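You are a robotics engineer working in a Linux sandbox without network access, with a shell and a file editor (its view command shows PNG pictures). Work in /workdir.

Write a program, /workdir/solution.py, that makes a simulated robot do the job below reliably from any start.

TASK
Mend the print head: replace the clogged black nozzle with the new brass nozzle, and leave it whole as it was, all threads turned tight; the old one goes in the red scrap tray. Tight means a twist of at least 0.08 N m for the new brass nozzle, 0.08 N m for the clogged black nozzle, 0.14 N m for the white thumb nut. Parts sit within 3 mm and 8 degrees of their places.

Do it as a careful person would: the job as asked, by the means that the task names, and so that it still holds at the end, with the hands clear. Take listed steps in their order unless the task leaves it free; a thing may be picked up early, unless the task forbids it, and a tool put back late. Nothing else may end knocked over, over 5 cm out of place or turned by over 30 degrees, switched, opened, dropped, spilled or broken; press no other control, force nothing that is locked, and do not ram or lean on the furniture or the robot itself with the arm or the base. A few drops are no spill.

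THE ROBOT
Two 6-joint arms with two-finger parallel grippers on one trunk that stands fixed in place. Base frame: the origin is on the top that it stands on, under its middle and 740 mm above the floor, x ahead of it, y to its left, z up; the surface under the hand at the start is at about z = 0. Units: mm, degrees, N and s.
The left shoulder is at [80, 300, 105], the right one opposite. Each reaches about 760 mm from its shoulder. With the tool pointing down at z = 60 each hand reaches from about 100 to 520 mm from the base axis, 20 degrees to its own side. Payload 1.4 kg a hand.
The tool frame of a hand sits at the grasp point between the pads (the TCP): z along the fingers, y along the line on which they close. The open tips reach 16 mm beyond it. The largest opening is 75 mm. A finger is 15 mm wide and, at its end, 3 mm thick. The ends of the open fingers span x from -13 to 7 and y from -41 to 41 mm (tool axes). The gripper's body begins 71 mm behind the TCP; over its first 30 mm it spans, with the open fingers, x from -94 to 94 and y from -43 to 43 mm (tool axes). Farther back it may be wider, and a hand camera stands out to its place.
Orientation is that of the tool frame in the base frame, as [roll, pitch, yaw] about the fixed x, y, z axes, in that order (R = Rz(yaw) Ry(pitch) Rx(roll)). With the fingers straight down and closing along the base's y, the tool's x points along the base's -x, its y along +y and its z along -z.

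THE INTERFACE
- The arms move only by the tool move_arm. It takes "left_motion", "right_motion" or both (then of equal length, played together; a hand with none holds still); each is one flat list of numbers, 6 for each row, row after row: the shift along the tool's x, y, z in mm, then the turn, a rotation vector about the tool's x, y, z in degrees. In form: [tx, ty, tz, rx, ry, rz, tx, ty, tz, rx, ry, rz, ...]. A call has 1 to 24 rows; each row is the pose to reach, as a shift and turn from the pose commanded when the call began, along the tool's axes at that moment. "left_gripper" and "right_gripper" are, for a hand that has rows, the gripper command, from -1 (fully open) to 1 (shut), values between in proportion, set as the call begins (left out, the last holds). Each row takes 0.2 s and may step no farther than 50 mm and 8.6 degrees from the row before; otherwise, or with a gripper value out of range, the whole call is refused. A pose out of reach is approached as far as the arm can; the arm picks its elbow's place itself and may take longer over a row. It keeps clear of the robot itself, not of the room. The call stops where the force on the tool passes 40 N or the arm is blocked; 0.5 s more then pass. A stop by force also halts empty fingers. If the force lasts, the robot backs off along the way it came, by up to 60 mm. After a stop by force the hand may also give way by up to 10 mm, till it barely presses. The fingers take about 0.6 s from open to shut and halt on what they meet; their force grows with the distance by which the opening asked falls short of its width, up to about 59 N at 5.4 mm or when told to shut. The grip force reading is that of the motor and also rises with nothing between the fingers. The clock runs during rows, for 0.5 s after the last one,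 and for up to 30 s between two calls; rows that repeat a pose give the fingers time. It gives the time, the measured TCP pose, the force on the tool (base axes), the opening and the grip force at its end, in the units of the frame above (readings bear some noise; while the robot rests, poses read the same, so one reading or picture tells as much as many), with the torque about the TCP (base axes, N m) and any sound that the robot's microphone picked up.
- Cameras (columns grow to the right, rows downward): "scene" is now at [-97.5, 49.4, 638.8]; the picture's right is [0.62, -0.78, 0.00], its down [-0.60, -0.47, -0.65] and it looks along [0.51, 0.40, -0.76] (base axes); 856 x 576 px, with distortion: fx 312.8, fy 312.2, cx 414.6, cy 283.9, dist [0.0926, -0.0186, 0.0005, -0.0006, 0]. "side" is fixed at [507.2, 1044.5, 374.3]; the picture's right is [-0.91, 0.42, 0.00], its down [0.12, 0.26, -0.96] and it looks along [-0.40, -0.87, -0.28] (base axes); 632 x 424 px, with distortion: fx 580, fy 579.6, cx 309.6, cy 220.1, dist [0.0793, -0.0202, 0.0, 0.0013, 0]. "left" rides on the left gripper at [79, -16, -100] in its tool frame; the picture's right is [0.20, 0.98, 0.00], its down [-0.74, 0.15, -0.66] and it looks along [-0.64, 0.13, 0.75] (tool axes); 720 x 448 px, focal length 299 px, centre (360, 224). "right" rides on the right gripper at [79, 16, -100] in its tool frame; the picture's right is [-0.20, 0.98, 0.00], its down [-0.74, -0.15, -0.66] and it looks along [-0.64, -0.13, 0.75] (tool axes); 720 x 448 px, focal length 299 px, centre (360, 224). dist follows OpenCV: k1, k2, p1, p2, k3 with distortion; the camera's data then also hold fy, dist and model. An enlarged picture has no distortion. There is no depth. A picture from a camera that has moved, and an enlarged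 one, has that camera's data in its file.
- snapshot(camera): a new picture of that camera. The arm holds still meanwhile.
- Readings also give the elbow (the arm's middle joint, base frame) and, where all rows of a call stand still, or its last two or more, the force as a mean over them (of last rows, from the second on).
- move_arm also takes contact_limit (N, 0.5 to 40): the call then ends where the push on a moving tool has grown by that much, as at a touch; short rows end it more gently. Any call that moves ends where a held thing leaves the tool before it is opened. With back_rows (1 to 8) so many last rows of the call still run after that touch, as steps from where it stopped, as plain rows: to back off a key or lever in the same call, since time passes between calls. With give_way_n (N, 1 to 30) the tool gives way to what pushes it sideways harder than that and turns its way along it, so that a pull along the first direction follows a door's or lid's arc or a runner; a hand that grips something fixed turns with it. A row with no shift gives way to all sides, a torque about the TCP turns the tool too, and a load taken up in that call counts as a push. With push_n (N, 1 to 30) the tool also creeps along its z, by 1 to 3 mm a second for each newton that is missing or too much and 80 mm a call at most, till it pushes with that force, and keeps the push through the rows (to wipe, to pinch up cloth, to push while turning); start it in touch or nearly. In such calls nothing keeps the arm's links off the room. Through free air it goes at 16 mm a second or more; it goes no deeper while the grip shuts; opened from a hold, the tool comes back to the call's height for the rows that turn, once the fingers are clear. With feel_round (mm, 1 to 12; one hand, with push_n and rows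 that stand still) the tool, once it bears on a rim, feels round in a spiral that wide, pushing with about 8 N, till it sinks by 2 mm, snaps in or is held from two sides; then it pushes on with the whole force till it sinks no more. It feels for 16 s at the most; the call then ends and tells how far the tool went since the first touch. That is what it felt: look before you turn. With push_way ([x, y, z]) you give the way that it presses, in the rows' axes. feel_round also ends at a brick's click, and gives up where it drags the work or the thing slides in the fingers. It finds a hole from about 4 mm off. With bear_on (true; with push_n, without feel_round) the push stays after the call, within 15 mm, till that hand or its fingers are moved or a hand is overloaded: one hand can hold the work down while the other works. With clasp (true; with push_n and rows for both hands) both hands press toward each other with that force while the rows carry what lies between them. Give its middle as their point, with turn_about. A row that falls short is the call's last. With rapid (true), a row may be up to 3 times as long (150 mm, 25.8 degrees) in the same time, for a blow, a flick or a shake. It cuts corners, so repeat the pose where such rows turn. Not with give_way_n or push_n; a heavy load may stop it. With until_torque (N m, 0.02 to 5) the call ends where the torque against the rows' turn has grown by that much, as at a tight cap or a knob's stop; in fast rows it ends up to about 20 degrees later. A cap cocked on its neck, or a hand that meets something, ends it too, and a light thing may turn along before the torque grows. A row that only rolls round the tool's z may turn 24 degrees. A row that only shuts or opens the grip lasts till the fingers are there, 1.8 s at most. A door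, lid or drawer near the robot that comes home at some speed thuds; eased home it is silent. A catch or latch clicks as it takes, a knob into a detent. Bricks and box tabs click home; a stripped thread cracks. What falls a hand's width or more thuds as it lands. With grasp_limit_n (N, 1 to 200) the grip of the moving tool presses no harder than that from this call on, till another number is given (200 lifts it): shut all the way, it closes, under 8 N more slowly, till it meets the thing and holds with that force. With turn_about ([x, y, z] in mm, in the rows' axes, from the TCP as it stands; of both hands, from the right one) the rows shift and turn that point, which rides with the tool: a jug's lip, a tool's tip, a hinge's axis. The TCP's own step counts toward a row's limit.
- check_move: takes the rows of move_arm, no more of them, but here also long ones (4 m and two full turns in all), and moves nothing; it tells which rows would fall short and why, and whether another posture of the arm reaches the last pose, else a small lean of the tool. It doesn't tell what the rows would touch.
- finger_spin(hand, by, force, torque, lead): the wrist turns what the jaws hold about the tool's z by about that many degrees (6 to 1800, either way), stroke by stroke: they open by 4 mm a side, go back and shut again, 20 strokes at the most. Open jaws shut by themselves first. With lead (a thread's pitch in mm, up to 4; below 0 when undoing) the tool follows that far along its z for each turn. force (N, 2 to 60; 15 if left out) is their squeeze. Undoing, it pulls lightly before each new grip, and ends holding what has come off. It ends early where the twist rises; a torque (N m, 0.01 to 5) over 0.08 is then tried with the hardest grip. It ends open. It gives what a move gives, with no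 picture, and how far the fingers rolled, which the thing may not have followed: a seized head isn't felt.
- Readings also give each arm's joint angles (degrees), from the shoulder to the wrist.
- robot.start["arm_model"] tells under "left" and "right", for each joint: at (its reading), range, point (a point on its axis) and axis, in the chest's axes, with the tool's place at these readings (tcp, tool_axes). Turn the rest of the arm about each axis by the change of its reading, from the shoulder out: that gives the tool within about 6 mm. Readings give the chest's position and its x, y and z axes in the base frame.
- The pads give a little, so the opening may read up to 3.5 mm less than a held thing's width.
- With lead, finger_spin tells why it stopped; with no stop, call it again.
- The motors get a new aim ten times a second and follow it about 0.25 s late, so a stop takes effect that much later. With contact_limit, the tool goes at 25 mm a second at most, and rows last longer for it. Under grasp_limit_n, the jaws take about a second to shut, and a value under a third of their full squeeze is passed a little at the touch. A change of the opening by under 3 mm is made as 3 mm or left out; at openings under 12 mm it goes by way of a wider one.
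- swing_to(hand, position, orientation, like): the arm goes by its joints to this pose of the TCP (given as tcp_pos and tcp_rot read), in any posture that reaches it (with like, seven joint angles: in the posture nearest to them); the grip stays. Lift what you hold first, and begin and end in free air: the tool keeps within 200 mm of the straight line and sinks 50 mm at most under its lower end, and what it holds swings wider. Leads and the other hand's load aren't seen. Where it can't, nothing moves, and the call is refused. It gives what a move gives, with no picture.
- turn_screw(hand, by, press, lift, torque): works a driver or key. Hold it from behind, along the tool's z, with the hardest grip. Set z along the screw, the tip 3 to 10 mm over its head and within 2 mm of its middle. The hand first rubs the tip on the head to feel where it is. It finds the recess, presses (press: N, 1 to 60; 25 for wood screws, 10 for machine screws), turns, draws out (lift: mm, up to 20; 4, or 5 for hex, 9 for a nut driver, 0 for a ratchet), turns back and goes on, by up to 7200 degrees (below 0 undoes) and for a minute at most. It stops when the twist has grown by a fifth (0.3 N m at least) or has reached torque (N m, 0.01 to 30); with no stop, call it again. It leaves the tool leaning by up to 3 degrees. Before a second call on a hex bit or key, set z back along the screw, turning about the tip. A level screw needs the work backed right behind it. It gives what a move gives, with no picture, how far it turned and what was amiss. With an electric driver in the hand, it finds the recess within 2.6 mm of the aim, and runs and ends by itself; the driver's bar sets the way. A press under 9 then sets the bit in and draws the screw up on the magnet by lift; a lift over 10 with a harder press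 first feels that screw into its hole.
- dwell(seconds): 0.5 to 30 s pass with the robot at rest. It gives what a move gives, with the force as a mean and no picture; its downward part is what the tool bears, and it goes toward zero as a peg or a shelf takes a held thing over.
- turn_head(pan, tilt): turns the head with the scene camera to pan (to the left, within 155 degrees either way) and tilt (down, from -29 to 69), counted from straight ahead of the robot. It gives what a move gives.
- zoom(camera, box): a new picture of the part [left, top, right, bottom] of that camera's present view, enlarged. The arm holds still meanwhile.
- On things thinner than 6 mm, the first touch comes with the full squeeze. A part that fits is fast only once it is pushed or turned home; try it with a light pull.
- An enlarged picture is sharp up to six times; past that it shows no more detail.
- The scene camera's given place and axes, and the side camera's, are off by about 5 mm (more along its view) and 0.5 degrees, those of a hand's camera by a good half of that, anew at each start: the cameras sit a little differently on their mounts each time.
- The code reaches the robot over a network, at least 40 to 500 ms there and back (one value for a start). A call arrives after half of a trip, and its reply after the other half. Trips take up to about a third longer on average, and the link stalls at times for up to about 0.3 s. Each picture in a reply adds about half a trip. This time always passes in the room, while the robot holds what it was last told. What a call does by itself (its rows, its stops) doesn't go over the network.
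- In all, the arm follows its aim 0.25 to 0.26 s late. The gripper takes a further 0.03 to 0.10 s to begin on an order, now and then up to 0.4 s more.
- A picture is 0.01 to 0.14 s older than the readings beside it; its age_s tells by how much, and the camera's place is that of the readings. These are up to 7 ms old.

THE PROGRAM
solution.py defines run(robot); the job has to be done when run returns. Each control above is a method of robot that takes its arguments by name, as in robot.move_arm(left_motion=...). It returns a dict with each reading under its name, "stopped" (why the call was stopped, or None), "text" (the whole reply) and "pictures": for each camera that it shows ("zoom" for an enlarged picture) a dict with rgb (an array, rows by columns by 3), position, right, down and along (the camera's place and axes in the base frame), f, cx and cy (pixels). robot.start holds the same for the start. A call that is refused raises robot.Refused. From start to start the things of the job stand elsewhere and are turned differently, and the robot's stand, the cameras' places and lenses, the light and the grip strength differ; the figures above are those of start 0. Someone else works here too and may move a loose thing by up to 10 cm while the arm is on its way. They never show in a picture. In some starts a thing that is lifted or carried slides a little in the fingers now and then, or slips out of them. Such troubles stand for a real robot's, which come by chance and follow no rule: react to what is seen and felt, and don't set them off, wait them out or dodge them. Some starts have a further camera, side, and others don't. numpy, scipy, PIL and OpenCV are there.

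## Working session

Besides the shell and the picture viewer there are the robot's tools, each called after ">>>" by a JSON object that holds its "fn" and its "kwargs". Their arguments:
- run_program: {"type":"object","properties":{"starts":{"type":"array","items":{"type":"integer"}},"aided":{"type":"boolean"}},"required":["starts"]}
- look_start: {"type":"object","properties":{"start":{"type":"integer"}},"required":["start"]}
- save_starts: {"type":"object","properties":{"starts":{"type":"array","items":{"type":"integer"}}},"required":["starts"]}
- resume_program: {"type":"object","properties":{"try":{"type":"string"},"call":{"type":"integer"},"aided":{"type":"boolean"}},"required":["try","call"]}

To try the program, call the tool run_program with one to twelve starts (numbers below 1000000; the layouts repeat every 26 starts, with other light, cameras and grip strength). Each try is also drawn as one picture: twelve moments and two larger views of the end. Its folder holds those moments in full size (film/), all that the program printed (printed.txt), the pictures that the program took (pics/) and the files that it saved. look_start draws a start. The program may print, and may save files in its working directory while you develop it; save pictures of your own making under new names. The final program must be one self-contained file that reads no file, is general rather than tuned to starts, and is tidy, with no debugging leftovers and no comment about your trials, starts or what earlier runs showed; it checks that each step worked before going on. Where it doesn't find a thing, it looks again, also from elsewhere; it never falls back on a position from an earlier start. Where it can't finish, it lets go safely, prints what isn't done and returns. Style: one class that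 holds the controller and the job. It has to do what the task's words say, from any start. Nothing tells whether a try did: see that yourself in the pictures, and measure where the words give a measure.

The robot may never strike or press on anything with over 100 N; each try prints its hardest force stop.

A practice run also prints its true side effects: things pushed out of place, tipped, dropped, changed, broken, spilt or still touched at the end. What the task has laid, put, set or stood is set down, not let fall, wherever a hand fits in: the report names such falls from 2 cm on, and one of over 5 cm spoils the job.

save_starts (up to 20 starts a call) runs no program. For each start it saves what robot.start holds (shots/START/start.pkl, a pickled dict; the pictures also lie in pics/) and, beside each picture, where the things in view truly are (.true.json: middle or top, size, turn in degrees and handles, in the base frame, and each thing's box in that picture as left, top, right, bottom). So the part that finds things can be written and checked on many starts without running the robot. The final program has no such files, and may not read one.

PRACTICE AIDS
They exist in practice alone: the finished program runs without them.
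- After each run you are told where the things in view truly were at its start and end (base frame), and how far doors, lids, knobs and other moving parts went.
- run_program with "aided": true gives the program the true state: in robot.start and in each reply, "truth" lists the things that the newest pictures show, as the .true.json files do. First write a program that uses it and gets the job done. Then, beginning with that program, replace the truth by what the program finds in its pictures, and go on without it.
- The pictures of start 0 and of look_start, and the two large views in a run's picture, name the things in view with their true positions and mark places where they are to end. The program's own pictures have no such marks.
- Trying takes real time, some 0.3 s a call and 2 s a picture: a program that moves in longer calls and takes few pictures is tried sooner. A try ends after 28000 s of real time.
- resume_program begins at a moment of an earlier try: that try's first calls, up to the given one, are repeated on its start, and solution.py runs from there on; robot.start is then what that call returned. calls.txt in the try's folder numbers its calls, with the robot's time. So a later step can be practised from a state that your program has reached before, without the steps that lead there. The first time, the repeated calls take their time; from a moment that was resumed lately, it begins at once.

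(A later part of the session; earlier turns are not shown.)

```bash
cd /workdir && cat src/e_core.py
```

```text
# ---------------------------------------------------------------- the parts of the job

# colour, area: the patch that a thing makes in a picture. mass: its centre of gravity.
# lies: the ways in which it can rest, as (tilt, roll), the way to set it down first.
NOZZLE_LIES = (90, 0), (0, 0), (60, 0), (123, 0)
THINGS = {
    "thumb nut": Bag(shape=NUT, round=True, colour=WHITE, area=450, mass=(0, 0, -0.7),
                     lies=((0, 0), (90, 0), (180, 0), (40, 0), (140, 0))),
    "fan duct": Bag(shape=DUCT, round=False, colour=ORANGE, area=1400, mass=(-13, 0, 1.7),
                    lies=((-13.5, 0), (180, 0), (2.9, 90), (2.9, -90), (90, 0))),
    "heater sock": Bag(shape=SOCK, round=True, colour=BLUE, area=800, mass=(0, 0, -4),
                       lies=((0, 0), (90, 0), (180, 0))),
    "old nozzle": Bag(shape=OLD_NOZZLE, round=True, colour=SOOT, area=300, mass=(0, 0, 0.3), lies=NOZZLE_LIES),
    "new nozzle": Bag(shape=NEW_NOZZLE, round=True, colour=BRASS, area=300, mass=(0, 0, 0.3), lies=NOZZLE_LIES),
    "tray": Bag(shape=TRAY, round=False, colour=RED, area=8500, lies=((0, 0),)),
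    "stand": Bag(shape=STAND, round=False, colour=GREEN, area=2400, lies=((0, 0),)),
    "leaflet": Bag(shape=LEAFLET)}
SHAPES = {name: thing.shape for name, thing in THINGS.items()}
CORNERS = {name: np.vstack([s.points for s in shape]) for name, shape in SHAPES.items()}

# seat: where a part belongs on the head. width, depth: how it is gripped. length: its size along its axis.
# stems: thinner ends that can be gripped. slant: how far from its axis the hand may point to put it on.
# clear, mouth, inside, entry: heights over the seat at which it is just free, meets its close fit,
# is safely entered, and is as deep as it drops. tight: the twist that its thread needs.
NOZZLE = Bag(seat=pose(85 * UP), width=18, depth=13, length=33, stems=((1, 7.8), (-1, 6)), slant=59,
             clear=11, mouth=11, inside=7.5, entry=3.5, tight=0.08)
PARTS = {
    "thumb nut": Bag(seat=pose(STUD + 106.5 * UP), width=22, depth=9.5, length=13, stems=(), slant=42,
                     clear=9, mouth=9, inside=8, entry=5.5, tight=0.14),
    "fan duct": Bag(seat=pose(STUD + 90 * UP), width=34, depth=9, length=16, stems=(), slant=42,
                    clear=25, mouth=25, inside=3, entry=0, tight=None),
    "heater sock": Bag(seat=pose(85 * UP), width=28, depth=8, length=27, stems=(), slant=42,
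                       clear=36, mouth=24, inside=8, entry=2, tight=None),
    "old nozzle": NOZZLE, "new nozzle": NOZZLE}
PITCH, ROLL, HOVER, TRAVEL, SQUEEZE = 1.0, 105 * DEG, 25.0, 62.0, 30.0

# Parts of the estimate: the joints' constant errors, their play, the hand camera's seat, the print head.
BIAS, PLAY, MOUNT, PLACE = slice(0, 6), slice(6, 12), slice(12, 18), slice(18, 24)
PLAY_SIZE = np.array([0.15, 0.12, 0.12, 0.3, 0.3, 0.4]) * DEG
LAG = np.array([0.1, 0.12, 0.15, 0.4, 0.5, 0.6]) * DEG


def lying(name, axes):
    """The pose of a thing that touches the table with these axes, and has its middle over the origin."""
    points = CORNERS[name] @ axes.T
    middle = np.zeros(3) if THINGS[name].round else (points.min(0) + points.max(0)) / 2
    return pose((-middle[0], -middle[1], -points[:, 2].min()), axes)


def resting(name, tilt, roll=0):
    return lying(name, turn([0, tilt * DEG, 0]) @ turn([roll * DEG, 0, 0]))


def topple(name, ups):
    """For a part let go with each of these of its directions up: the direction that ends up, and how far it sinks."""
    points = CORNERS[name] - THINGS[name].mass
    before = (ups @ points.T).min(1)
    for _ in range(70):
        lowest = points[(ups @ points.T).argmin(1)]
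        ups = unit(ups + 0.025 * unit(lowest - ups * (lowest * ups).sum(1, keepdims=True)))
    return ups, np.maximum((ups @ points.T).min(1) - before, 0)


class Mishap(Exception):
    """A step did not work."""


class PrintHeadMender:
    """Controls the arm on the print head's side, keeps track of the parts, and does the job."""

    def __init__(self, robot):
        self.robot = robot
        self.start = robot.start
        self.reading = robot.start
        self.random = np.random.default_rng(0)
        self.fitted = {"old nozzle": 0.0, "heater sock": 0.0, "fan duct": 0.0, "thumb nut": 0.0}
        self.loose, self.littered, self.shunned = {}, [], []
        self.hand = self.held = self.in_hand = self.gripped = None
        self.held_width = 0.0
        self.troubles = (Mishap, robot.Refused, ValueError)

    # ------------------------------------------------------------ readings and the estimate

    def choose_hand(self, head):
        self.hand, other = ("left", "right") if head[1, 3] > 0 else ("right", "left")
        self.arm, idle = arm_model(self.start, self.hand), arm_model(self.start, other)
        self.idle = np.vstack([arm_balls(idle, links(idle, idle.zero)), (*carry(idle.tool, (-10, 0, -70)), 105)])
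        self.lens = self.start["pictures"][self.hand]
        self.mount_read = inverse(self.read_pose(self.start)) @ camera_pose(self.lens)
        self.head_guess = head
        self.state = np.zeros(24)
        self.cov = np.diag(np.r_[np.array([1.2, 1.2, 1.2, 2.5, 2.5, 2.5]) * DEG, PLAY_SIZE,
                                 [2.6] * 3, [0.4 * DEG] * 3, 7, 7, 0.3, 0.1 * DEG, 0.1 * DEG, 3 * DEG] ** 2)
        self.q = self.arm.zero
        self.note_pose(self.read_pose(self.reading))
        self.aim, self.aim_doubt, self.touching = self.q, 0.5, False

    def read(self, name):
        return np.array(self.reading[f"{self.hand}_{name}"])

    def read_pose(self, reply):
        axes = Rotation.from_euler("xyz", reply[f"{self.hand}_tcp_rot"], degrees=True).as_matrix()
        return pose(reply[f"{self.hand}_tcp_pos"], axes)

    def note_pose(self, tool):
        """Takes a pose as the motors read it; the further a joint went, the less its error is known."""
        angles = self.read("joint angles")[JOINTS] * self.arm.signs * DEG
        q = joints_for(self.arm, tool, angles)
        q = angles if q is None else q
        travel = np.abs(q - self.q)
        keep = np.ones(24)
        keep[PLAY] = np.exp(-0.1 - travel / (2 * DEG))
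        self.state *= keep
        self.cov *= np.outer(keep, keep)
        self.cov[PLAY, PLAY] += np.diag(PLAY_SIZE ** 2 * (1 - keep[PLAY] ** 2))
        self.cov[BIAS, BIAS] += np.diag((0.3 * DEG) ** 2 * travel * [0.2, 1, 1, 1, 0.5, 0.2])
        self.q = q

    def call(self, control, **arguments):
        reply = getattr(self.robot, control)(**arguments)
        if "left_tcp_pos" in reply and self.hand:
            self.reading = reply
            self.note_pose(self.read_pose(reply))
        return reply

    def error(self):
        return self.state[BIAS] + self.state[PLAY]

    def tool(self, state=None):
        state = self.state if state is None else state
        return forward(self.arm, self.q + state[BIAS] + state[PLAY])

    def mount(self, state=None):
        return nudge(self.mount_read, (self.state if state is None else state)[MOUNT])

    def eye(self, state=None):
        return self.tool(state) @ self.mount(state)

    def head(self, state=None):
        return nudge(self.head_guess, (self.state if state is None else state)[PLACE])

    def seat(self, name, height=0.0):
        return shifted(self.head() @ PARTS[name].seat, UP * height)

    def where(self, name):
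        if name == self.held:
            return self.tool() @ self.in_hand
        return self.seat(name, self.fitted[name]) if name in self.fitted else self.loose[name]

    def head_solids(self, but=None):
        return HEAD + [moved(s, shifted(PARTS[name].seat, UP * height))
                       for name, height in self.fitted.items() if name != but for s in SHAPES[name]]

    def things(self, but=None):
        """What stands on the table, as (solids, pose)."""
        return [(self.head_solids(but), self.head())] + [(SHAPES[n], T) for n, T in self.loose.items() if n != but]

    # ------------------------------------------------------------ looking with the hand camera

    def zoom(self, camera, lens, X, margin):
        """An enlarged picture of a camera that takes in the points X, given in its frame."""
        size = np.array(lens["rgb"].shape[1::-1])
        uv = np.clip(pixels(lens, X), 0, size)
        half = (np.ptp(uv, axis=0) / 2 + margin * lens["f"] / max(X[:, 2].mean(), 50)) / size
        half = np.clip(half.max(), 0.09, 0.49) * size
        middle = np.clip((uv.min(0) + uv.max(0)) / 2, half, size - half)
        corners = [int(v) for v in np.r_[middle - half, middle + half]]
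        return self.call("zoom", camera=camera, box=corners)["pictures"]["zoom"]

    def snapshot(self, camera):
        return self.call("snapshot", camera=camera)["pictures"][camera]

    def picture(self, points, margin=10.0):
        picture = self.zoom(self.hand, self.lens, carry(inverse(self.eye()), np.atleast_2d(points)), margin)
        self.note_pose(camera_pose(picture) @ inverse(self.mount_read))
        return picture

    def in_view(self, but=None):
        """All that the hand camera may see, as (solids, pose in the camera)."""
        things = [(fingers(self.read("grip_width")), self.tool())] + self.things(but)[but == "head":]
        if self.held not in (None, but):
            things.append((SHAPES[self.held], self.where(self.held)))
        return [(solids, inverse(self.eye()) @ T) for solids, T in things]

    def measure(self, picture, solids, predict, own_cov, others, least=0.35):
        """Fits the solids near predict(state), their pose in the camera, and learns from a good fit."""
        guess = predict(self.state)
        H = np.stack([offset(guess, predict(self.state + 1e-5 * e)) / 1e-5 for e in np.eye(24)], 1)
        cov = H @ self.cov @ H.T + own_cov
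        fit = track(picture, solids, guess, 2 * cov + spread(0.5, 0.3), others)
        fit.good = fit.score >= least
        if fit.good:
            seen = refine(picture, solids, fit.pose, guess, cov, others, (3, 3))
            gain = np.linalg.inv(cov)
            miss = gain @ offset(guess, seen.pose)
            gain = gain - gain @ np.linalg.inv(gain + seen.info) @ gain
            self.state = self.state + self.cov @ H.T @ miss
            self.cov = self.cov - self.cov @ H.T @ gain @ H @ self.cov
            fit.pose = seen.pose
        return fit

    def see_fingers(self):
        opening = float(self.read("grip_width"))
        corners = [(0, y * (opening / 2 + 8), z) for y in (-1, 1) for z in (16, -22)]
        return self.measure(self.picture(carry(self.tool(), corners), 6), fingers(opening),
                            lambda state: inverse(self.mount(state)), spread(0.1, 0.1), ()).good

    def see_head(self):
        """Takes a picture of the print head and brings the estimate up to date; gives the picture."""
        corners = [(x, y, 30) for x in (-30, 60) for y in (-25, 25)] + [(-20, 0, 110), (55, 0, 115)]
        points = carry(self.head(), corners)
        picture = self.picture(np.vstack([points, self.tool()[:3, 3]]) if self.held else points, 14)
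        fit = self.measure(picture, self.head_solids(), lambda state: inverse(self.eye(state)) @ self.head(state),
                           spread(0.05, 0.05), self.in_view("head"))
        if not fit.good:
            self.cov[BIAS, BIAS] += np.eye(6) * (0.7 * DEG) ** 2
            raise Mishap("the print head is not seen where it should be")
        return picture

    def doubt(self, name, T, mm, degrees):
        """The covariance of a thing's pose T from deviations in the outer axes; a round thing's spin is left out."""
        cov = within(spread(mm, degrees), T)
        if THINGS[name].round:
            cov[5], cov[:, 5], cov[5, 5] = 0, 0, 1e-10
        return cov

    def see_fitted(self, name, doubt=2.0, least=0.25):
        """Measures how high a part on the print head stands over its seat; tells whether it is there."""
        picture, T = self.see_head(), self.where(name)
        fit = track(picture, SHAPES[name], inverse(self.eye()) @ T,
                    self.doubt(name, T, (0.3, 0.3, doubt), 1.0), self.in_view(name))
        self.note_fit(picture, fit)
        if fit.score >= least:
            self.fitted[name] = (self.eye() @ fit.pose - self.seat(name))[2, 3]
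        return fit.score >= least

    def see_held(self, picture=None):
        """Measures how the part lies in the fingers, where it may have slid."""
        name = self.held
        picture = picture or self.picture(self.where(name)[:3, 3], 45 if name == "fan duct" else 28)

        def fit_near(T, mm, degrees):
            return track(picture, SHAPES[name], inverse(self.mount()) @ T,
                         self.doubt(name, T, (mm, 0.4, mm), (1.5, degrees, 1.5)), self.in_view(name))

        fit, slid = fit_near(self.gripped, 2, 4), fit_near(self.in_hand, 4, 12)
        if slid.score > max(fit.score + 0.08, 0.35):
            fit, self.gripped = slid, self.mount() @ slid.pose
        self.note_fit(picture, fit)
        if fit.score < 0.2:
            raise Mishap(f"the {name} is not seen in the fingers")
        self.in_hand = self.mount() @ fit.pose

    def see_loose(self, name, mm=4.0, degrees=8.0):
        """Measures a thing that lies near where it was last seen; tells whether it is there, the same way round."""
        T, solids = self.loose[name], SHAPES[name]
        picture, others = self.picture(carry(T, CORNERS[name]), 14 + 2 * mm), self.in_view(name)
        fit = self.measure(picture, solids, lambda state: inverse(self.eye(state)) @ T,
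                           self.doubt(name, T, (mm, mm, 0.5), (1, 1, degrees)), others)
        if not fit.good:
            return False
        step = offset(T, self.eye() @ fit.pose).reshape(2, 3) @ T[:3, :3].T
        self.loose[name] = pose(T[:3, 3] + step[0] * [1, 1, 0], turn(step[1] * UP) @ T[:3, :3])
        return not THINGS[name].round or (merit(picture, solids, end_for_end(picture, solids, fit, others), others)
                                          < merit(picture, solids, fit, others) + 0.02)

    def see(self, name):
        if not (self.see_fitted(name) if name in self.fitted else self.see_loose(name)):
            raise Mishap(f"the {name} is no longer as it was")

    def note_fit(self, picture, fit):
        pass

    # ------------------------------------------------------------ keeping clear of things

    def room(self, opening=None, but=None, load=True):
        """A function that tells how far the arm and its load keep from all else at given joint angles."""
        fences = [s.fence @ inverse(T) for solids, T in self.things(but) + [(TRUNK, np.eye(4))] for s in solids]
        fences.append(np.array([[0, 0, 1.0, 0]]))
        planes, starts = np.vstack(fences), np.cumsum([0] + [len(f) for f in fences[:-1]])
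        hand = hand_balls(self.read("grip_width") if opening is None else opening, self.mount()[:3, 3])
        if self.held and load:
            points = carry(self.in_hand, np.vstack([s.points[::1 + len(s.points) // 24] for s in SHAPES[self.held]]))
            hand = np.vstack([hand, np.c_[points, np.zeros(len(points))]])

        def gap(q):
            frames = links(self.arm, q)
            limbs = arm_balls(self.arm, frames)
            balls = np.vstack([np.c_[carry(frames[-1] @ self.arm.tool, hand[:, :3]), hand[:, 3]], limbs[2:]])
            gaps = np.maximum.reduceat(balls[:, :3] @ planes[:, :3].T + planes[:, 3], starts, axis=1)
            return min((gaps - balls[:, 3:]).min(), ball_gap(balls, self.idle),
                       ball_gap(balls[:len(hand)], limbs[:7]) + 10)
        return gap

    def leeway(self, q):
        """How far the joints are from their limits, in degrees."""
        return -90 if q is None else ((self.arm.limits + self.error() - q) * [[-1], [1]]).min() / DEG

    def best(self, choices, gap, hover=0.0):
        """Of (cost, tool pose, ...) choices, the cheapest that the arm reaches with room to spare, or None.
        Postures like those in which the present step has gone wrong cost more."""
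        rated = []
        for choice in sorted(choices, key=lambda choice: choice[0]):
            if rated and choice[0] >= min(rating for rating, _ in rated):
                break
            low = posture(self.arm, choice[1])
            if self.leeway(low) > 3 and gap(low) > -0.5:
                high = joints_for(self.arm, lifted(choice[1], hover), low)
                if self.leeway(high) > 0 and gap(high) > 0:
                    spare = min(self.leeway(low), self.leeway(high) + 3)
                    doubt = sum(3 * np.exp(-((low - q) ** 2).sum() / (35 * DEG) ** 2) for q in self.shunned)
                    rated.append((choice[0] + 3 / (1 + gap(low)) + 8 / (1 + gap(high)) + 8 / spare + doubt, choice))
        return min(rated, key=lambda rating: rating[0])[1] if rated else None

    def route(self, goal):
        """Corners of a way in joint angles from here to goal that keeps clear of things."""
        here, gap = self.q + self.error(), self.room()
        ends = [(q, gap(q)) for q in (here, goal)]

        def is_free(a, b):
            t = 0.0
            while t < 1:
                q = a + t * (b - a)
                spare = gap(q) - min(18, *(g - 1.5 + 0.06 * way_length(q, end) for end, g in ends))
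                if spare < 0:
                    return False
                t += (spare + 4) / max(way_length(a, b), 1)
            return True

        ways = [[here, goal]]
        for width in np.linspace(0.1, 0.6, 1500):
            shares = np.sort(self.random.random(self.random.integers(1, 3)))[:, None]
            swerve = width * self.random.normal(size=6) * [0.5, 1, 1, 0.7, 0.5, 0.5]
            corners = here + shares * (goal - here) + swerve + 0.4 * width * self.random.normal(size=(len(shares), 6))
            corners = np.clip(corners, *(self.arm.limits + self.error() + [[0.02], [-0.02]]))
            if all(forward(self.arm, q)[2, 3] < 330 for q in corners):
                ways.append([here, *corners, goal])
        for way in sorted(ways, key=lambda way: sum(map(way_length, way, way[1:])))[:900]:
            if all(map(is_free, way, way[1:])):
                return way
        way = winding_way(here, goal, [q for way in ways for q in way[1:-1]], is_free)
        if way is None:
            raise Mishap("no free way for the arm is found")
        return way

    # ------------------------------------------------------------ moving

    def send(self, aims, grip=None, **options):
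        """Gives the arm these joint aims, a row each; tells whether it went through without a stop."""
        most, queue = np.array([48, 8.3 * DEG]) * (3 if options.get("rapid") else 1), []
        for a, b in zip([self.aim, *aims], aims):
            step = np.linalg.norm(offset(forward(self.arm, a), forward(self.arm, b)).reshape(2, 3), axis=1)
            queue += list(np.linspace(a, b, int((step / most).max()) + 2)[1:])
        if grip is not None:
            options[f"{self.hand}_gripper"] = float(np.clip(1 - grip / 37.5, -1, 1))
        for k in range(0, len(queue), 24):
            rows = [offset(forward(self.arm, self.aim), forward(self.arm, q)) for q in queue[k:k + 24]]
            options[f"{self.hand}_motion"] = [float(v) for row in rows for v in np.r_[row[:3], row[3:] / DEG]]
            reply = self.call("move_arm", **options)
            stopped, self.aim = reply["stopped"] or "would meet the robot" in reply["text"], queue[k:k + 24][-1]
            if stopped:
                self.aim, self.aim_doubt = self.q, 10.0
            slack = "left the tool" in str(stopped) and self.read("grasp_force") < 2.5
            if self.held and (slack or self.read("grip_width") < 0.58 * self.held_width):
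                name = self.held
                self.loose[name], self.held = self.where(name), None
                raise Mishap(f"the {name} slipped out of the fingers")
            if stopped:
                return False
        return True

    def follow(self, path, **options):
        """Takes the true joints along path, aiming ahead of each by what its friction holds back."""
        last, lead, aims = self.q, np.clip(self.aim - self.q, -LAG, LAG), []
        for q in np.array(path) - self.error():
            lead, last = np.clip(lead + 3 * (q - last), -LAG, LAG), q
            aims.append(q + lead)
        done = self.send(aims, **options)
        if done and not self.touching:
            share = self.aim_doubt / (self.aim_doubt + 1)
            self.aim = self.aim + share * (self.q + lead - self.aim)
            self.aim_doubt = (1 - share) * self.aim_doubt + 0.1
        return done

    def joints(self, target, near=None):
        """The true joint angles for a tool pose."""
        q = posture(self.arm, target) if near is None else joints_for(self.arm, target, near)
        if q is None:
            raise Mishap("a pose is out of the arm's reach")
        return q

    def go(self, target):
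        """Travels to a tool pose, round whatever is in the way."""
        goal = np.clip(self.joints(target), *(self.arm.limits + self.error() + [[0.01], [-0.01]]))
        way, path = self.route(goal), []
        for a, b in zip(way, way[1:]):
            t = np.linspace(0, 1, int(max(way_length(a, b) / 32, np.abs(b - a).max() / (6 * DEG))) + 4)[1:, None]
            path += list(a + (t - 0.1 * np.sin(2 * np.pi * t)) * (b - a))
        if not self.follow(path):
            raise Mishap("the arm was stopped on its way")

    def go_over(self, target, height):
        """Travels to a pose at least this high over target and, where there is room, above all that lies loose."""
        high = lifted(target, max(height, TRAVEL - target[2, 3]))
        self.go(high if self.best([(0, high)], self.room()) else lifted(target, height))

    def move(self, target, pace=25.0, turning=7.0, **options):
        """Takes the tool straight to target, in steps of pace mm and turning degrees at most."""
        here, a, b = self.tool(), self.q + self.error(), self.joints(target)
        swing = max(np.abs(b - a).max(), np.linalg.norm(offset(here, target)[3:]))
        n = int(np.ceil(max(np.linalg.norm(target[:3, 3] - here[:3, 3]) / pace, swing / (turning * DEG), 1)))
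        return self.follow([self.joints(pose((here + t * (target - here))[:3, 3], forward(self.arm, q)[:3, :3]), q)
                            for t in np.arange(1, n + 1) / n for q in [a + t * (b - a)]], **options)

    def aimed(self):
        return forward(self.arm, self.aim + self.error())

    def steer(self, poses, **options):
        """Aims the true tool at the poses, a row each, with no allowance for friction."""
        aims = [self.joints(T, self.aim + self.error()) - self.error() for T in poses]
        return self.send(list(np.clip(aims, *(self.arm.limits + [[0.005], [-0.005]]))), **options)

    def sink(self, depth, pace=1.5, up=UP, **options):
        """Lowers the aim in a straight line, or raises it."""
        start, n = self.aimed(), int(abs(depth) / pace) + 1
        return self.steer([shifted(start, -up * depth * k / n) for k in range(1, n + 1)], **options)

    def rise(self):
        """Lifts the hand well clear of what is under it."""
        start = self.tool()
        up, top = (lifted(start, 1) - start)[:3, 3], max(min(start[2, 3] + HOVER, 145), TRAVEL)
        for _ in range(2):
            if self.tool()[2, 3] < top - 10:
                self.sink((self.tool()[2, 3] - top) / up[2], 5, up)
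        self.touching = False

    def arrive(self, goal, mm):
        """Makes up the small distance by which the tool misses goal()."""
        for _ in range(3):
            if np.abs(goal() - self.tool())[:3, 3].max() > mm:
                self.move(goal())

    def line_up(self, goal, look, mm, point=(0, 0, 0)):
        """Comes down to goal() again and again, always the same way so that friction repeats itself,
        and takes out the error that look() shows at a point of the tool: all of it at first, then a part."""
        def miss():
            return carry(goal(), point) - carry(self.tool(), point)

        for k in range(10):
            aimed = goal() @ inverse(self.tool()) @ self.aimed() if k < 2 else shifted(self.aimed(), 0.6 * miss())
            aside = unit(np.cross(UP, aimed[:3, 3] - self.arm.points[0]))
            self.steer([shifted(aimed, UP * h + aside * a) for h, a in
                        ((7, 1), (7, 2.5), (5.6, 2), (4.2, 1.2), (2.8, 0.4), (1.4, 0), (0, 0))])
            look()
            if max(np.linalg.norm(miss()[:2]), abs(miss()[2]) / 2 - 0.3) < mm * max(1, (k + 2) / 6):
                break

    def set_grip(self, opening, force=None):
        return self.send([self.aim], opening, **({} if force is None else {"grasp_limit_n": force}))
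```

```bash
cd /workdir && cat src/f_find.py; cat dev/t43.py; cat dev/lib.py; cat dev/plain.py; cat dev/exp_sock.py
```

```text
    # ------------------------------------------------------------ finding things

    def overviews(self):
        """Pictures of the table from the cameras as they stand, and then with the robot's head turned."""
        for camera in sorted(self.start["pictures"], key=lambda camera: camera != "scene"):
            yield camera, self.snapshot(camera)
        for tilt, pan in product((60, 40), (0, 45, -45, 90, -90)):
            self.call("turn_head", pan=pan, tilt=tilt)
            yield "scene", self.snapshot("scene")

    def patches(self, name, view, eye, height):
        """Rays on which a picture shows a patch like the thing at that height within reach, the likeliest first."""
        rated = []
        for ray, size, match in blobs(view, THINGS[name].colour):
            ray = eye[:3, :3] @ ray
            distance = (eye[2, 3] - height) / max(-ray[2], 1e-3)
            if np.linalg.norm(eye[:2, 3] + distance * ray[:2] - [100, 0]) < 800:
                rated.append((abs(np.log(size * distance ** 2 / THINGS[name].area)) - 2 * min(match, 1), ray))
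        return [ray for cost, ray in sorted(rated, key=lambda rating: rating[0]) if cost < 1]

    def find_head(self):
        """Finds the print head by its orange fan duct."""
        for camera, view in self.overviews():
            eye = camera_pose(view)
            for ray in self.patches("fan duct", view, eye, 95)[:5]:
                point = eye[:3, 3] + ray * (95 - eye[2, 3]) / ray[2]
                picture = self.zoom(camera, view, carry(inverse(eye), [point, point * [1, 1, 0]]), 75)
                fit = recognise(picture, self.head_solids(), [[
                    (inverse(camera_pose(picture)) @ upright(point * [1, 1, 0], yaw) @ pose((-17, 0, 0)),
                     spread((10, 10, 6), (1, 1, 8))) for yaw in np.arange(0, 360, 15) * DEG]])
                self.note_fit(picture, fit)
                if fit.score > 0.55:
                    head = camera_pose(picture) @ fit.pose
                    return flattened(shifted(head, ray * head[2, 3] / -ray[2]))
        raise Mishap("the print head is not found")

    def see_leaflet(self, views):
        """Finds the leaflet in these pictures, or else in further ones."""
        balls = np.vstack([self.idle, robot_balls(self.arm, self.q, 75, self.mount()[:3, 3])])
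        for _, view in self.overviews():
            views = views + [view]
            leaflet, evidence = find_leaflet(views, self.head(), balls)
            if evidence > 60:
                self.loose["leaflet"] = leaflet
                return

    def look_at(self, point, height, side=None):
        """Takes the hand to where its camera has the point in view, from the given side if it can."""
        side = heading(self.tool()[:3, 0]) if side is None else side
        choices = []
        for yaw, lean in product(np.arange(0, 360, 15) * DEG, np.array([0, 12, 24, -15]) * DEG):
            T = pointing_down(point, yaw) @ pose(axes=turn([0, -lean, 0]))
            back = unit(T[:3, :3] @ self.mount()[:3, 3]) + 0.2 * UP
            choices.append((3 * angle_between(level(yaw), level(side)) + 4 * abs(lean),
                            shifted(T, back * (height - point[2]) / back[2])))
        gap = self.room()
        choice = self.best(choices, lambda q: gap(q) - 15)
        if choice:
            self.go(choice[1])
        return bool(choice)

    def calibrate(self):
        """Learns the errors of the arm and its camera from the fingers and from three views of the print head."""
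        self.set_grip(75)
        self.see_fingers()
        views = 0
        for side in np.array([0, 70, -70, 35, -35, 105, -105, 0]) * DEG:
            middle = carry(self.head(), (15, 0, 70))
            with suppress(*self.troubles):
                if self.look_at(middle, 155, heading(self.arm.points[0] - middle) + side):
                    self.see_head()
                    views += 1
            if views == 3:
                return
        raise Mishap("the hand camera does not show the print head")

    def landing(self, eye, ray, height, but):
        """The point on a ray that lies this high over the table or over a top that stands on it."""
        low = pose(eye - height * UP)
        depth, normal, _ = first_hits([(solids, inverse(low) @ T) for solids, T in self.things(but)], ray[None])
        return eye + ray * (depth[0] if normal[0, 2] > 0.9 else low[2, 3] / -ray[2])

    def hints(self, name, view, eye):
        """Rays on which a picture may show a loose thing near the print head; none meets a known one's high side."""
        rays = np.reshape(self.patches(name, view, eye, 12), (-1, 3))
        known = self.things() + [(fingers(self.read("grip_width")), self.tool())]
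        depth, normal, _ = first_hits([(solids, shifted(T, -eye[:3, 3])) for solids, T in known], rays)
        on_table = carry(inverse(self.head()), eye[:3, 3] - rays * eye[2, 3] / rays[:, 2:])
        near = (np.abs(on_table[:, :2] - [0, 40]) < (480, 290)).all(1)
        return list(rays[near & ((eye[2, 3] + depth * rays[:, 2] < 30) | (normal[:, 2] > 0.9))])

    def guesses(self, name, lie, ray, wobble):
        """Poses in which a thing may lie on a ray of the hand camera, leaning by about wobble degrees."""
        eye, thing, guesses = self.eye(), THINGS[name], []
        size, lean = np.sqrt(thing.area) / 6, 4 + wobble / 2
        for yaw in range(0, 360, 7 if wobble else 360 if thing.round and lie[0] % 180 == 0 else 20):
            axes = turn(self.random.normal(size=3) * wobble * DEG) @ turn(UP * yaw * DEG) @ resting(name, *lie)[:3, :3]
            rest = lying(name, axes)
            height = max(carry(rest, CORNERS[name])[:, 2].max() / 2, 12)
            T = shifted(rest, self.landing(eye[:3, 3], ray, height, name) - height * UP)
            guesses.append((inverse(eye) @ T, self.doubt(name, T, (size, size, 2), (lean, lean, 12))))
        return guesses

    def spot(self, name, last, wobble=0):
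        """Searches the hand camera's view for a loose thing, however it lies; tells whether it is found."""
        eye = self.eye()
        rays = self.hints(name, self.snapshot(self.hand), eye)[:4]
        if last is not None and angle_between(last - eye[:3, 3], eye[:3, 2]) < 35 * DEG:
            rays.insert(1, unit(last * [1, 1, 0] + 12 * UP - eye[:3, 3]))
        for ray in rays:
            picture = self.picture(self.landing(eye[:3, 3], ray, 12, name), 22 + 0.8 * np.sqrt(THINGS[name].area))
            kinds = [self.guesses(name, lie, ray, wobble) for lie in THINGS[name].lies]
            fit = recognise(picture, SHAPES[name], kinds, self.in_view(name), THINGS[name].round)
            self.note_fit(picture, fit)
            T = self.settled(name, eye @ fit.pose)
            if fit.score > (0.38 if self.in_tray(T) else 0.54):
                self.loose[name] = T
                return True
        return False

    def settled(self, name, T):
        """A pose seen by the hand camera, slid along the line of sight until the thing rests on something."""
        eye = self.eye()[:3, 3]
        for up in (resting(name, *lie)[2, :3] for lie in THINGS[name].lies):
            if angle_between(up, T[2, :3]) < 6 * DEG:
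                T = T @ pose(axes=turn(np.cross(up, T[2, :3])))
        height = self.landing(T[:3, 3], -UP, 0, name)[2] + lying(name, T[:3, :3])[2, 3]
        return pose(eye + (T[:3, 3] - eye) * (height - eye[2]) / (T[2, 3] - eye[2]), T[:3, :3])

    def in_tray(self, T):
        return "tray" in self.loose and (np.abs(inverse(self.loose["tray"]) @ T)[:3, 3] < (52, 37, 28)).all()

    def is_bare(self, point, radius):
        """Whether the hand camera sees plain table round the point."""
        across = np.arange(-radius, radius + 1, 2.0)
        grid = np.dstack(np.meshgrid(across, across, 0))
        picture = self.picture(point + grid[::len(across) - 1, ::len(across) - 1].reshape(-1, 3), 5)
        X = carry(inverse(self.eye()), point + grid)
        free = np.isinf(first_hits(self.in_view(), unit(X).reshape(-1, 3))[0]).reshape(X.shape[:2])
        free = (cv2.erode(free.astype(np.uint8), np.ones((7, 7))) > 0) & (np.linalg.norm(grid, axis=2) < radius)
        change = np.linalg.norm(np.gradient(sample(tones(picture, 2), pixels(picture, X)), axis=(0, 1)), axis=(0, 3))
        self.note_bare(picture, change[free])
        return (change[free] > 0.12).sum() < 12

    def note_bare(self, picture, change):
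        pass

    def places_to_look(self, name, last):
        """Where a thing was last, where the robot's head sees its colour, and then the table all over."""
        if last is not None:
            yield last, None
        view = self.snapshot("scene")
        for ray in self.hints(name, view, camera_pose(view))[:2]:
            yield self.landing(np.array(view["position"]), ray, 10, name), None
        for side in () if last is None else (90, -90, 0):
            yield last, heading(self.arm.points[0] - last) + side * DEG
        sweep = [(0, -70), (180, -60), (180, 90), (0, 90), (-200, 90), (-200, -60), (-330, 20), (330, 20)]
        for side, (x, y) in product((None, 90, -90), sweep):
            point = carry(self.head(), (x, y, 10))
            yield point, side and heading(self.arm.points[0] - point) + side * DEG

    def locate(self, name):
        """Finds a loose thing, looking from elsewhere if the hand camera does not show it from here."""
        before = self.loose.pop(name, None)
        last = None if before is None else before[:3, 3]
        if self.spot(name, last):
            return
        for point, side in self.places_to_look(name, last):
            with suppress(*self.troubles):
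                if self.look_at(point, 140, side):
                    if self.spot(name, last) or point is last and self.spot(name, last, 15):
                        return
        if before is not None:
            self.loose[name] = before
        raise Mishap(f"the {name} is not found")

    def survey(self):
        """Finds all that the job needs, and what the hand has to keep clear of."""
        self.choose_hand(self.find_head())
        self.see_leaflet([self.start["pictures"][hand] for hand in ("left", "right")])
        self.calibrate()
        self.locate("new nozzle")
        with suppress(Mishap):
            self.locate("stand")
        self.locate("tray")
"route reliability between the postures of the logged runs"
import sys;sys.path.insert(0,'/workdir/dev')
from lib import *
from multiprocessing import Pool
class Refused(Exception): pass
class R:
    Refused=KeyError;start={}
def job(d):
    cks=sorted(glob.glob(d+'/ck_*_*.pkl'),key=lambda f:int(f[:-4].split('_')[-1]))
    st=[pickle.load(open(f,'rb')) for f in cks];out=[]
    for i in range(len(st)-1):
        if not any(k in cks[i] for k in('install','park','scrap','put_on')): continue
        s=PrintHeadMender(R);vars(s).update(st[i])
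        class Done(Exception): pass
        def route(goal):
            res=[]
            for seed in range(5):
                s.random=np.random.default_rng(seed);t=time.process_time()
                try: w=PrintHeadMender.route(s,goal);res.append('%d:%.0f/%.1fs'%(len(w)-1,sum(map(way_length,w,w[1:])),time.process_time()-t))
                except Mishap: res.append('FAIL/%.1fs'%(time.process_time()-t))
            if any(r[0]!='1' for r in res): out.append((os.path.basename(cks[i])[3:-4],res))
            raise Done
        s.route=route;s.set_grip=lambda o,f=None:s.reading.update({s.hand+'_grip_width':o})
        try:
            k=cks[i].split('/')[-1]
            if 'park' in k: s.lay_out(s.held)
            elif 'scrap' in k: s.scrap()
            elif 'put_on' in k: s.put_on(s.held)
            else: s.fetch([n for n in ("new nozzle","heater sock","fan duct","thumb nut") if n not in s.fitted][0])
        except Done: pass
        except Exception as e: out.append((k,repr(e)[:40]))
    return d.split('/')[-1],out
if __name__=='__main__':
    for d,o in Pool(2).map(job,sorted(glob.glob('/workdir/runs/03[79]_start1[345679][569]'))): print(d,*[x for x in o if any('FAIL' in r or float(r.split('/')[-1][:-1])>3 for r in x[1]) or '-v' in sys.argv])
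"dev access to the source parts + logging"
import glob,pickle,sys,os,time
import linecache
_src=''.join(open(_f).read() for _f in sorted(glob.glob('/workdir/src/*.py')))
linecache.cache['ALL']=(len(_src),None,_src.splitlines(True),'ALL')
exec(compile(_src,'ALL','exec'))
np.set_printoptions(precision=2,suppress=True,linewidth=200)
T00=time.time()
K=np.array([1,1,1,1/DEG,1/DEG,1/DEG])
def draw(p,fits):
    im=p['rgb'].copy()
    for f in fits:
        for u,g in zip(pixels(p,carry(f.pose,f.edges.points)),f.found):
            im[int(np.clip(u[1],0,im.shape[0]-1)),int(np.clip(u[0],0,im.shape[1]-1))]=(0,255,0) if g>.4 else (255,0,255)
    return im
class Dev(PrintHeadMender):
    def __init__(s,robot):
        s.n=0;s.ncall=0;s.truth={};s.log=open('log.txt','w',buffering=1)
        super().__init__(robot)
        for t in robot.start.get('truth',[]): s.truth[t['name']]=t
    def p(s,*a): print(*a,file=s.log)
    def call(s,control,**a):
        r=super().call(control,**a);s.ncall+=1
        for t in r.get('truth',[]):
            o=s.truth.get(t['name']);s.truth[t['name']]=t
            if o and 'centre' in t and t['name']!=TN.get(s.held):
                d=np.array(t['centre'])-o['centre']
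                if np.abs(d).max()>(1.5 if t['name'] in('print head leaflet','red scrap tray','nozzle stand','mug','brass brush') else 8): s.p('  MOVED #%d'%s.ncall,t['name'],d.round(1))
        if 'left_tcp_pos' in r and s.hand:
            T=inverse(s.head())@s.tool()
            ex=[l for l in r['text'].split('\n') if not l.startswith(('stops so far','clock','left_','right_','chest','head pan','left joints','right joints'))]
            m=a.get(s.hand+'_motion')
            s.p('#%d %.0fs/%.0f'%(s.ncall,r['clock'],time.time()-T00),control,'%dr'%(len(m)//6) if m else '',{k.replace(s.hand+'_',''):(round(v,2) if isinstance(v,float) else v) for k,v in a.items() if 'motion' not in k and k!='hand'} or '',
              '-> p',T[:3,3].round(1),'z',(T[:2,2]/DEG).round(1),'j6 %.0f'%(s.q[5]/DEG),'F',s.read('force'),'Tz',s.read('torque')[2],'w',s.read('grip_width'),s.read('grasp_force'),*ex)
        return r
    def save(s,p,fits=(),tag=''):
        q={k:v for k,v in p.items() if isinstance(k,str)}
        if s.hand: q.update(eye=s.eye(),tool=s.tool(),head=s.head(),mount=s.mount(),width=float(s.read('grip_width')),hand=s.hand,in_hand=s.in_hand,held=s.held,fitted=dict(s.fitted),q=s.q)
        q.update(tag=tag,fits=list(fits),truth=dict(s.truth));pickle.dump(q,open('p%03d.pkl'%s.n,'wb'));s.n+=1
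    def measure(s,picture,solids,predict,own_cov,others,least=.35):
        g=predict(s.state);f=super().measure(picture,solids,predict,own_cov,others,least);tag=sys._getframe(1).f_code.co_name
        s.p('  pic',s.n,tag,'score %.2f n %d'%(f.score,len(f.found)),'surprise',(offset(g,f.pose)*K).round(1));s.save(picture,[f],tag);return f
    def shot(s,points,margin=10,tag=''):
        p=s.picture(np.atleast_2d(points),margin);s.p('  pic',s.n,tag);s.save(p,tag=tag);return p
    def side(s,at,half=45,tag='side',cam='side'):
        p=s.start['pictures'][cam];Hh,W=p['rgb'].shape[:2];u=pixels(p,carry(inverse(camera_pose(p)),[at]))[0]
        k=min(half*p['f']/np.linalg.norm(np.array(at)-p['position']),Hh/2-1);kw=k*W/Hh;u=np.clip(u,[kw,k],[W-kw,Hh-k])
        p=s.call('zoom',camera=cam,box=[int(u[0]-kw),int(u[1]-k),int(u[0]+kw),int(u[1]+k)])['pictures']['zoom'];s.p('  pic',s.n,tag);s.save(p,tag=tag)
    def tr(s,name):
        t=s.truth.get(name);s.p('  TRUTH',name,t and (t['centre'],t['yaw'],t['tilt'],t['foot_top_z']))
    def checkpoint(s,tag):
        d={k:v for k,v in vars(s).items() if k not in('robot','log')};pickle.dump(d,open('ck_%s.pkl'%tag,'wb'));s.p('CHECKPOINT',tag,'call',s.ncall)
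    def restore(s,run,tag):
        d=pickle.load(open(glob.glob('/workdir/runs/%s/ck_%s.pkl'%(run,tag))[0],'rb'));vars(s).update(d);s.n=0
        if isinstance(s.fitted,list):
            N={'nut':'thumb nut','duct':'fan duct','sock':'heater sock'};s.fitted={N.get(k,k):0.0 for k in s.fitted}
            h,st,cv,q,aim,rd=s.head_guess,s.state,s.cov,s.q,s.aim,s.reading;s.choose_hand(h);s.state,s.cov,s.q,s.aim=st,cv,q,aim
    def note_fit(s,picture,f):
        tag=sys._getframe(1).f_code.co_name
        if not s.hand: s.p('  pic',s.n,tag,'score %.2f n %d'%(f.score,len(f.found)));return s.save(picture,[f],tag)
        s.p('  pic',s.n,tag,'score %.2f n %d'%(f.score,len(f.found)),*(('moved',(offset(s.gripped,s.mount()@f.pose)*K).round(1),'rel',(offset(s.seat(s.held),s.eye()@f.pose)*K)[:5].round(1)) if tag=='see_held' else ('at',carry(inverse(s.head()),(s.eye()@f.pose)[:3,3]).round(1))));s.save(picture,[f],tag)
    def note_bare(s,picture,c):
        s.p('  pic',s.n,'bare n',len(c),'top',np.sort(c)[::-1][[0,min(11,len(c)-1)]].round(3) if len(c) else '');s.save(picture,tag='bare')
    def true_pose(s,name):
        t=s.truth[TN[name]];c=np.array(t['centre']);y=t['yaw']*DEG
        if name in('tray','stand','leaflet'): return upright(c*[1,1,0],y)
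        if name=='fan duct': return upright(c*[1,1,0]+25*level(y),y)@PARTS[name].rest
        R=turn(UP*(y+NY))@turn([0,t['tilt']*DEG,0])
        if t['tilt']<10: return upright(c*[1,1,0],0)@PARTS[name].rest
        return pose(c-.5*R[:,2],R)
    def compare(s,n):
        import truth as TR
        T=TR.truth(n%26);H=TR.head_true(n%26);out=['head',(offset(H,s.head())*K)[[0,1,5]].round(1)]
        for k,P in s.loose.items():
            t=T.get(TN[k])
            if t is None: out+=[k,'?'];continue
            a=carry(inverse(s.head()),P[:3,3])-carry(inverse(H),t['centre']);ax=P[:3,2] if 'nozzle' in k else P[:3,0];per=360 if 'nozzle' in k else 180
            out+=[k,a[:2+('nozzle' in k)].round().astype(int),'y%d'%(((heading(ax)-heading(s.head()[:3,0])+heading(H[:3,0]))/DEG-t['yaw']+per/2)%per-per/2)]+(['t%d'%(np.arccos(P[2,2])/DEG-t['tilt'])] if 'nozzle' in k else [])
        s.p('COMPARE',*out);return out
    def cheat(s,n):
        import truth as TR
        s.truth={**TR.truth(n%26),**s.truth}
        for k in ('tray','stand','leaflet','new nozzle'):
            if TN[k] in s.truth: s.loose[k]=s.true_pose(k)
NY=0
TN={'tray':'red scrap tray','stand':'nozzle stand','leaflet':'print head leaflet','new nozzle':'new brass nozzle','old nozzle':'clogged black nozzle','thumb nut':'white thumb nut','fan duct':'fan duct','heater sock':'heater sock'}
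def _wrap(name):
    f=getattr(PrintHeadMender,name)
    def g(s,*a,**k):
        s.p('>>',name,*[x if isinstance(x,str) else round(float(x),2) for x in a if isinstance(x,(str,float,int))])
        if name in CK: s.checkpoint('%s_%d'%(name,s.ncall))
        try: return f(s,*a,**k)
        except Exception as e:
            if name in('remove','install','recover','discard'): s.p('!!',name,repr(e))
            raise
    g.__name__=name;setattr(Dev,name,g)
CK=('remove','install','put_on','tighten','park','scrap')
for _n in CK+('discard','unscrew','set_down','pick_up','lay_out','stroke','spot','locate','recover','press_home','take_off','fetch','withdraw','look_at'):
    if hasattr(PrintHeadMender,_n): _wrap(_n)
def _route(s,goal):
    try: return PrintHeadMender.route(s,goal)
    except Mishap:
        s.route_goal=goal;s.checkpoint('route_%d'%s.ncall);raise
Dev.route=_route
import sys;sys.path.insert(0,'/workdir/dev')
from lib import *
import traceback
def run(robot):
    s=Dev(robot)
    try: s.mend();s.checkpoint('done')
    except Exception: s.p(traceback.format_exc());print(traceback.format_exc()[-300:])
import sys;sys.path.insert(0,'/workdir/dev')
from lib import *
import traceback
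def run(robot):
    s=Dev(robot);s.restore('037_start146','put_on_327');s.reading=robot.start
    try:
        s.put_on('heater sock')
        for k in range(3):
            s.take_off('heater sock');s.put_on('heater sock')
    except Exception: s.p(traceback.format_exc());print(traceback.format_exc()[-300:])
```

```bash
cd /workdir && grep -n -E "^(>>|!!|CHECK)" runs/041_start1309/log.txt | tail -60; cat runs/041_start1309/printed.txt | head -30
```

```text
338:CHECKPOINT install_238 call 238
339:>> fetch new nozzle
340:>> lay_out new nozzle
341:>> park
342:CHECKPOINT park_238 call 238
343:>> set_down
344:!! install Mishap('there is no room to set the new nozzle down')
345:>> recover new nozzle
347:>> install new nozzle
348:CHECKPOINT install_239 call 239
349:>> fetch new nozzle
350:>> lay_out new nozzle
351:>> park
352:CHECKPOINT park_239 call 239
353:>> set_down
354:!! install Mishap('there is no room to set the new nozzle down')
355:>> recover new nozzle
357:>> lay_out new nozzle
358:>> park
359:CHECKPOINT park_240 call 240
360:>> set_down
361:>> recover new nozzle
363:>> install new nozzle
364:CHECKPOINT install_241 call 241
365:>> fetch new nozzle
366:>> lay_out new nozzle
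367:>> park
368:CHECKPOINT park_241 call 241
369:>> set_down
370:!! install Mishap('there is no room to set the new nozzle down')
371:>> recover new nozzle
372:>> install new nozzle
373:CHECKPOINT install_241 call 241
374:>> fetch new nozzle
375:>> lay_out new nozzle
376:>> park
377:CHECKPOINT park_241 call 241
378:>> set_down
379:!! install Mishap('there is no room to set the new nozzle down')
380:>> recover new nozzle
381:>> lay_out new nozzle
382:>> park
383:CHECKPOINT park_241 call 241
384:>> set_down
385:>> recover new nozzle
386:>> install new nozzle
387:CHECKPOINT install_241 call 241
388:>> fetch new nozzle
389:>> lay_out new nozzle
390:>> park
391:CHECKPOINT park_241 call 241
392:>> set_down
393:!! install Mishap('there is no room to set the new nozzle down')
394:>> park
395:CHECKPOINT park_241 call 241
396:>> set_down
410:>> locate new nozzle
411:>> spot new nozzle
415:>> withdraw
418:CHECKPOINT done call 260
Try 1 with the heater sock: the heater sock slipped out of the fingers.
Try 1 with the new nozzle: there is no room to set the new nozzle down.
Try 2 with the new nozzle: there is no room to set the new nozzle down.
Try 3 with the new nozzle: there is no room to set the new nozzle down.
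Try 4 with the new nozzle: there is no room to set the new nozzle down.
Try 5 with the new nozzle: there is no room to set the new nozzle down.
Try 6 with the new nozzle: there is no room to set the new nozzle down.
Try 7 with the new nozzle: there is no room to set the new nozzle down.
Try 8 with the new nozzle: there is no room to set the new nozzle down.
Not done: install the new nozzle, install the heater sock, install the fan duct, install the thumb nut.
```

```bash
cd /workdir && sed -n 296,345p runs/041_start1309/log.txt | cut -c1-220; ls runs/041_start1309/ck_*
```

```text
  pic 86 see_loose score 0.78 n 791 surprise [-6.1  1.  -2.8 -0.1  0.6  3. ]
  pic 87 see_held score 0.67 n 783 moved [-0.2  0.1 -0.3 -0.2  1.5  0. ] rel [-193.2   38.5  -30.8   36.    27.9]
#212 363s/490 move_arm 3r  -> p [-193.4   26.8   39.9] z [ 9.8 34.2] j6 -77 F [ 0.  -0.8  2.6] Tz 0.0 w 16.6 50.0
#213 366s/493 move_arm 9r {'contact_limit': 10} -> p [-194.2   26.7   26.4] z [ 9.6 34.4] j6 -77 F [-0.6 -0.7  5.4] Tz 0.02 w 16.6 50.0
  MOVED #214 red scrap tray [ 1. -2.  0.]
#214 367s/494 move_arm 2r {'contact_limit': 10} -> p [-193.5   28.6   25.7] z [ 9.7 35.1] j6 -77 F [-1.4  0.4  8.5] Tz -0.01 w 16.6 50.4
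#215 368s/496 move_arm 2r  -> p [-193.6   28.9   25.9] z [ 9.7 35.1] j6 -77 F [-3.  -1.4  3.3] Tz 0.03 w 16.6 49.8
#216 369s/496 move_arm 1r {'gripper': 0.24} -> p [-193.3   29.1   25.6] z [ 9.9 35.1] j6 -77 F [-3.9 -2.3 -0.2] Tz -0.02 w 28.5 0.1
#217 371s/498 move_arm 8r  -> p [-195.4   30.2   60.6] z [ 9.6 35.3] j6 -77 F [ 0.3  0.4 -4.2] Tz -0.04 w 28.5 0.0
>> locate old nozzle
>> spot old nozzle
  pic 88 spot score 0.35 n 1072 at [-225.8   50.5   14.1]
  pic 89 spot score 0.47 n 1061 at [-192.6   31.5   14. ]
>> install new nozzle
CHECKPOINT install_220 call 220
>> fetch new nozzle
>> pick_up new nozzle
#221 385s/526 move_arm 1r {'gripper': 0.47} -> p [-195.8   29.    61.4] z [ 9.3 35.3] j6 -77 F [ 4.3 -0.2  0. ] Tz 0.04 w 19.6 0.1
#222 391s/531 move_arm 24r  -> p [129.   20.8  84. ] z [20.8 19.7] j6 -40 F [2.2 0.4 2.3] Tz -0.1 w 19.6 0.0
#223 392s/532 move_arm 3r  -> p [122.    0.6  59. ] z [16.1 17.9] j6 -37 F [ 1.7 -2.8  1.5] Tz -0.06 w 19.6 0.0
  pic 90 see_loose score 0.58 n 1084 surprise [-3.1 12.4  5.7 -4.3 -1.6  0.6]
#225 395s/535 move_arm 7r  -> p [118.5  12.9  42.9] z [13.8 19. ] j6 -35 F [1.9 0.  3.6] Tz -0.08 w 19.6 0.1
  pic 91 see_loose score 0.57 n 1096 surprise [-0.3  0.6  1.6  0.  -1.2 -0. ]
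#227 398s/539 move_arm 7r  -> p [122.1  15.2  42.3] z [14.  19.2] j6 -34 F [1.6 1.3 2.8] Tz -0.05 w 19.6 0.2
  pic 92 see_loose score 0.56 n 1087 surprise [ 0.7  0.6  0.7 -1.1  0.2 -0.1]
#229 401s/543 move_arm 10r {'contact_limit': 12} -> p [119.1  21.4  19.4] z [13.5 19.6] j6 -35 F [-3.2 -0.4 10.3] Tz 0.08 w 19.6 0.3
  pic 93 see_loose score 0.65 n 1037 surprise [ 0.8  0.7  0.9  1.3  0.2 -0.1]
#231 403s/549 move_arm 1r {'contact_limit': 12} -> p [119.3  21.7  19.6] z [13.7 19.6] j6 -35 F [-4.5  2.2 15.3] Tz 0.05 w 19.6 0.0
  pic 94 see_loose score 0.65 n 1037 surprise [ 0.4 -0.1 -0.5 -0.4  0.  -0. ]
#233 404s/554 move_arm 1r {'contact_limit': 12} -> p [118.6  21.2  17.7] z [13.5 19.3] j6 -35 F [-4.7  3.8 20.8] Tz -0.01 w 19.8 0.0
  pic 95 see_loose score 0.64 n 1034 surprise [ 1.6 -0.8 -2.6 -1.8  0.3 -0.2]
#235 407s/558 move_arm 1r {'grasp_limit_n': 30.0, 'gripper': 1.0} -> p [123.6  23.7  18.7] z [14.9 19.6] j6 -35 F [-1.3  2.  15.6] Tz 0.02 w 4.4 30.9
#236 409s/561 move_arm 9r  -> p [126.5  13.8  57.9] z [14.9 19.9] j6 -33 F [ 1.3 -1.  -3.8] Tz -0.07 w 4.6 31.0
  pic 96 see_held score 0.55 n 231 moved [-4.5 -0.3  1.8 -0.6  4.6  0. ] rel [144.8  21.1 -32.6  -3.3  95.7]
>> lay_out new nozzle
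>> park
CHECKPOINT park_237 call 237
>> set_down
!! install Mishap('there is no room to set the new nozzle down')
>> recover new nozzle
#238 414s/579 move_arm 6r  -> p [128.7   7.2  82.7] z [14.8 19.8] j6 -31 F [ 1.4 -1.5 -4.8] Tz -0.08 w 4.6 30.8
>> install new nozzle
CHECKPOINT install_238 call 238
>> fetch new nozzle
>> lay_out new nozzle
>> park
CHECKPOINT park_238 call 238
>> set_down
!! install Mishap('there is no room to set the new nozzle down')
>> recover new nozzle
runs/041_start1309/ck_done.pkl
runs/041_start1309/ck_install_220.pkl
runs/041_start1309/ck_install_238.pkl
runs/041_start1309/ck_install_239.pkl
runs/041_start1309/ck_install_241.pkl
runs/041_start1309/ck_park_100.pkl
runs/041_start1309/ck_park_126.pkl
runs/041_start1309/ck_park_152.pkl
runs/041_start1309/ck_park_237.pkl
runs/041_start1309/ck_park_238.pkl
runs/041_start1309/ck_park_239.pkl
runs/041_start1309/ck_park_240.pkl
runs/041_start1309/ck_park_241.pkl
runs/041_start1309/ck_remove_111.pkl
runs/041_start1309/ck_remove_138.pkl
runs/041_start1309/ck_remove_157.pkl
runs/041_start1309/ck_remove_26.pkl
runs/041_start1309/ck_scrap_207.pkl
```

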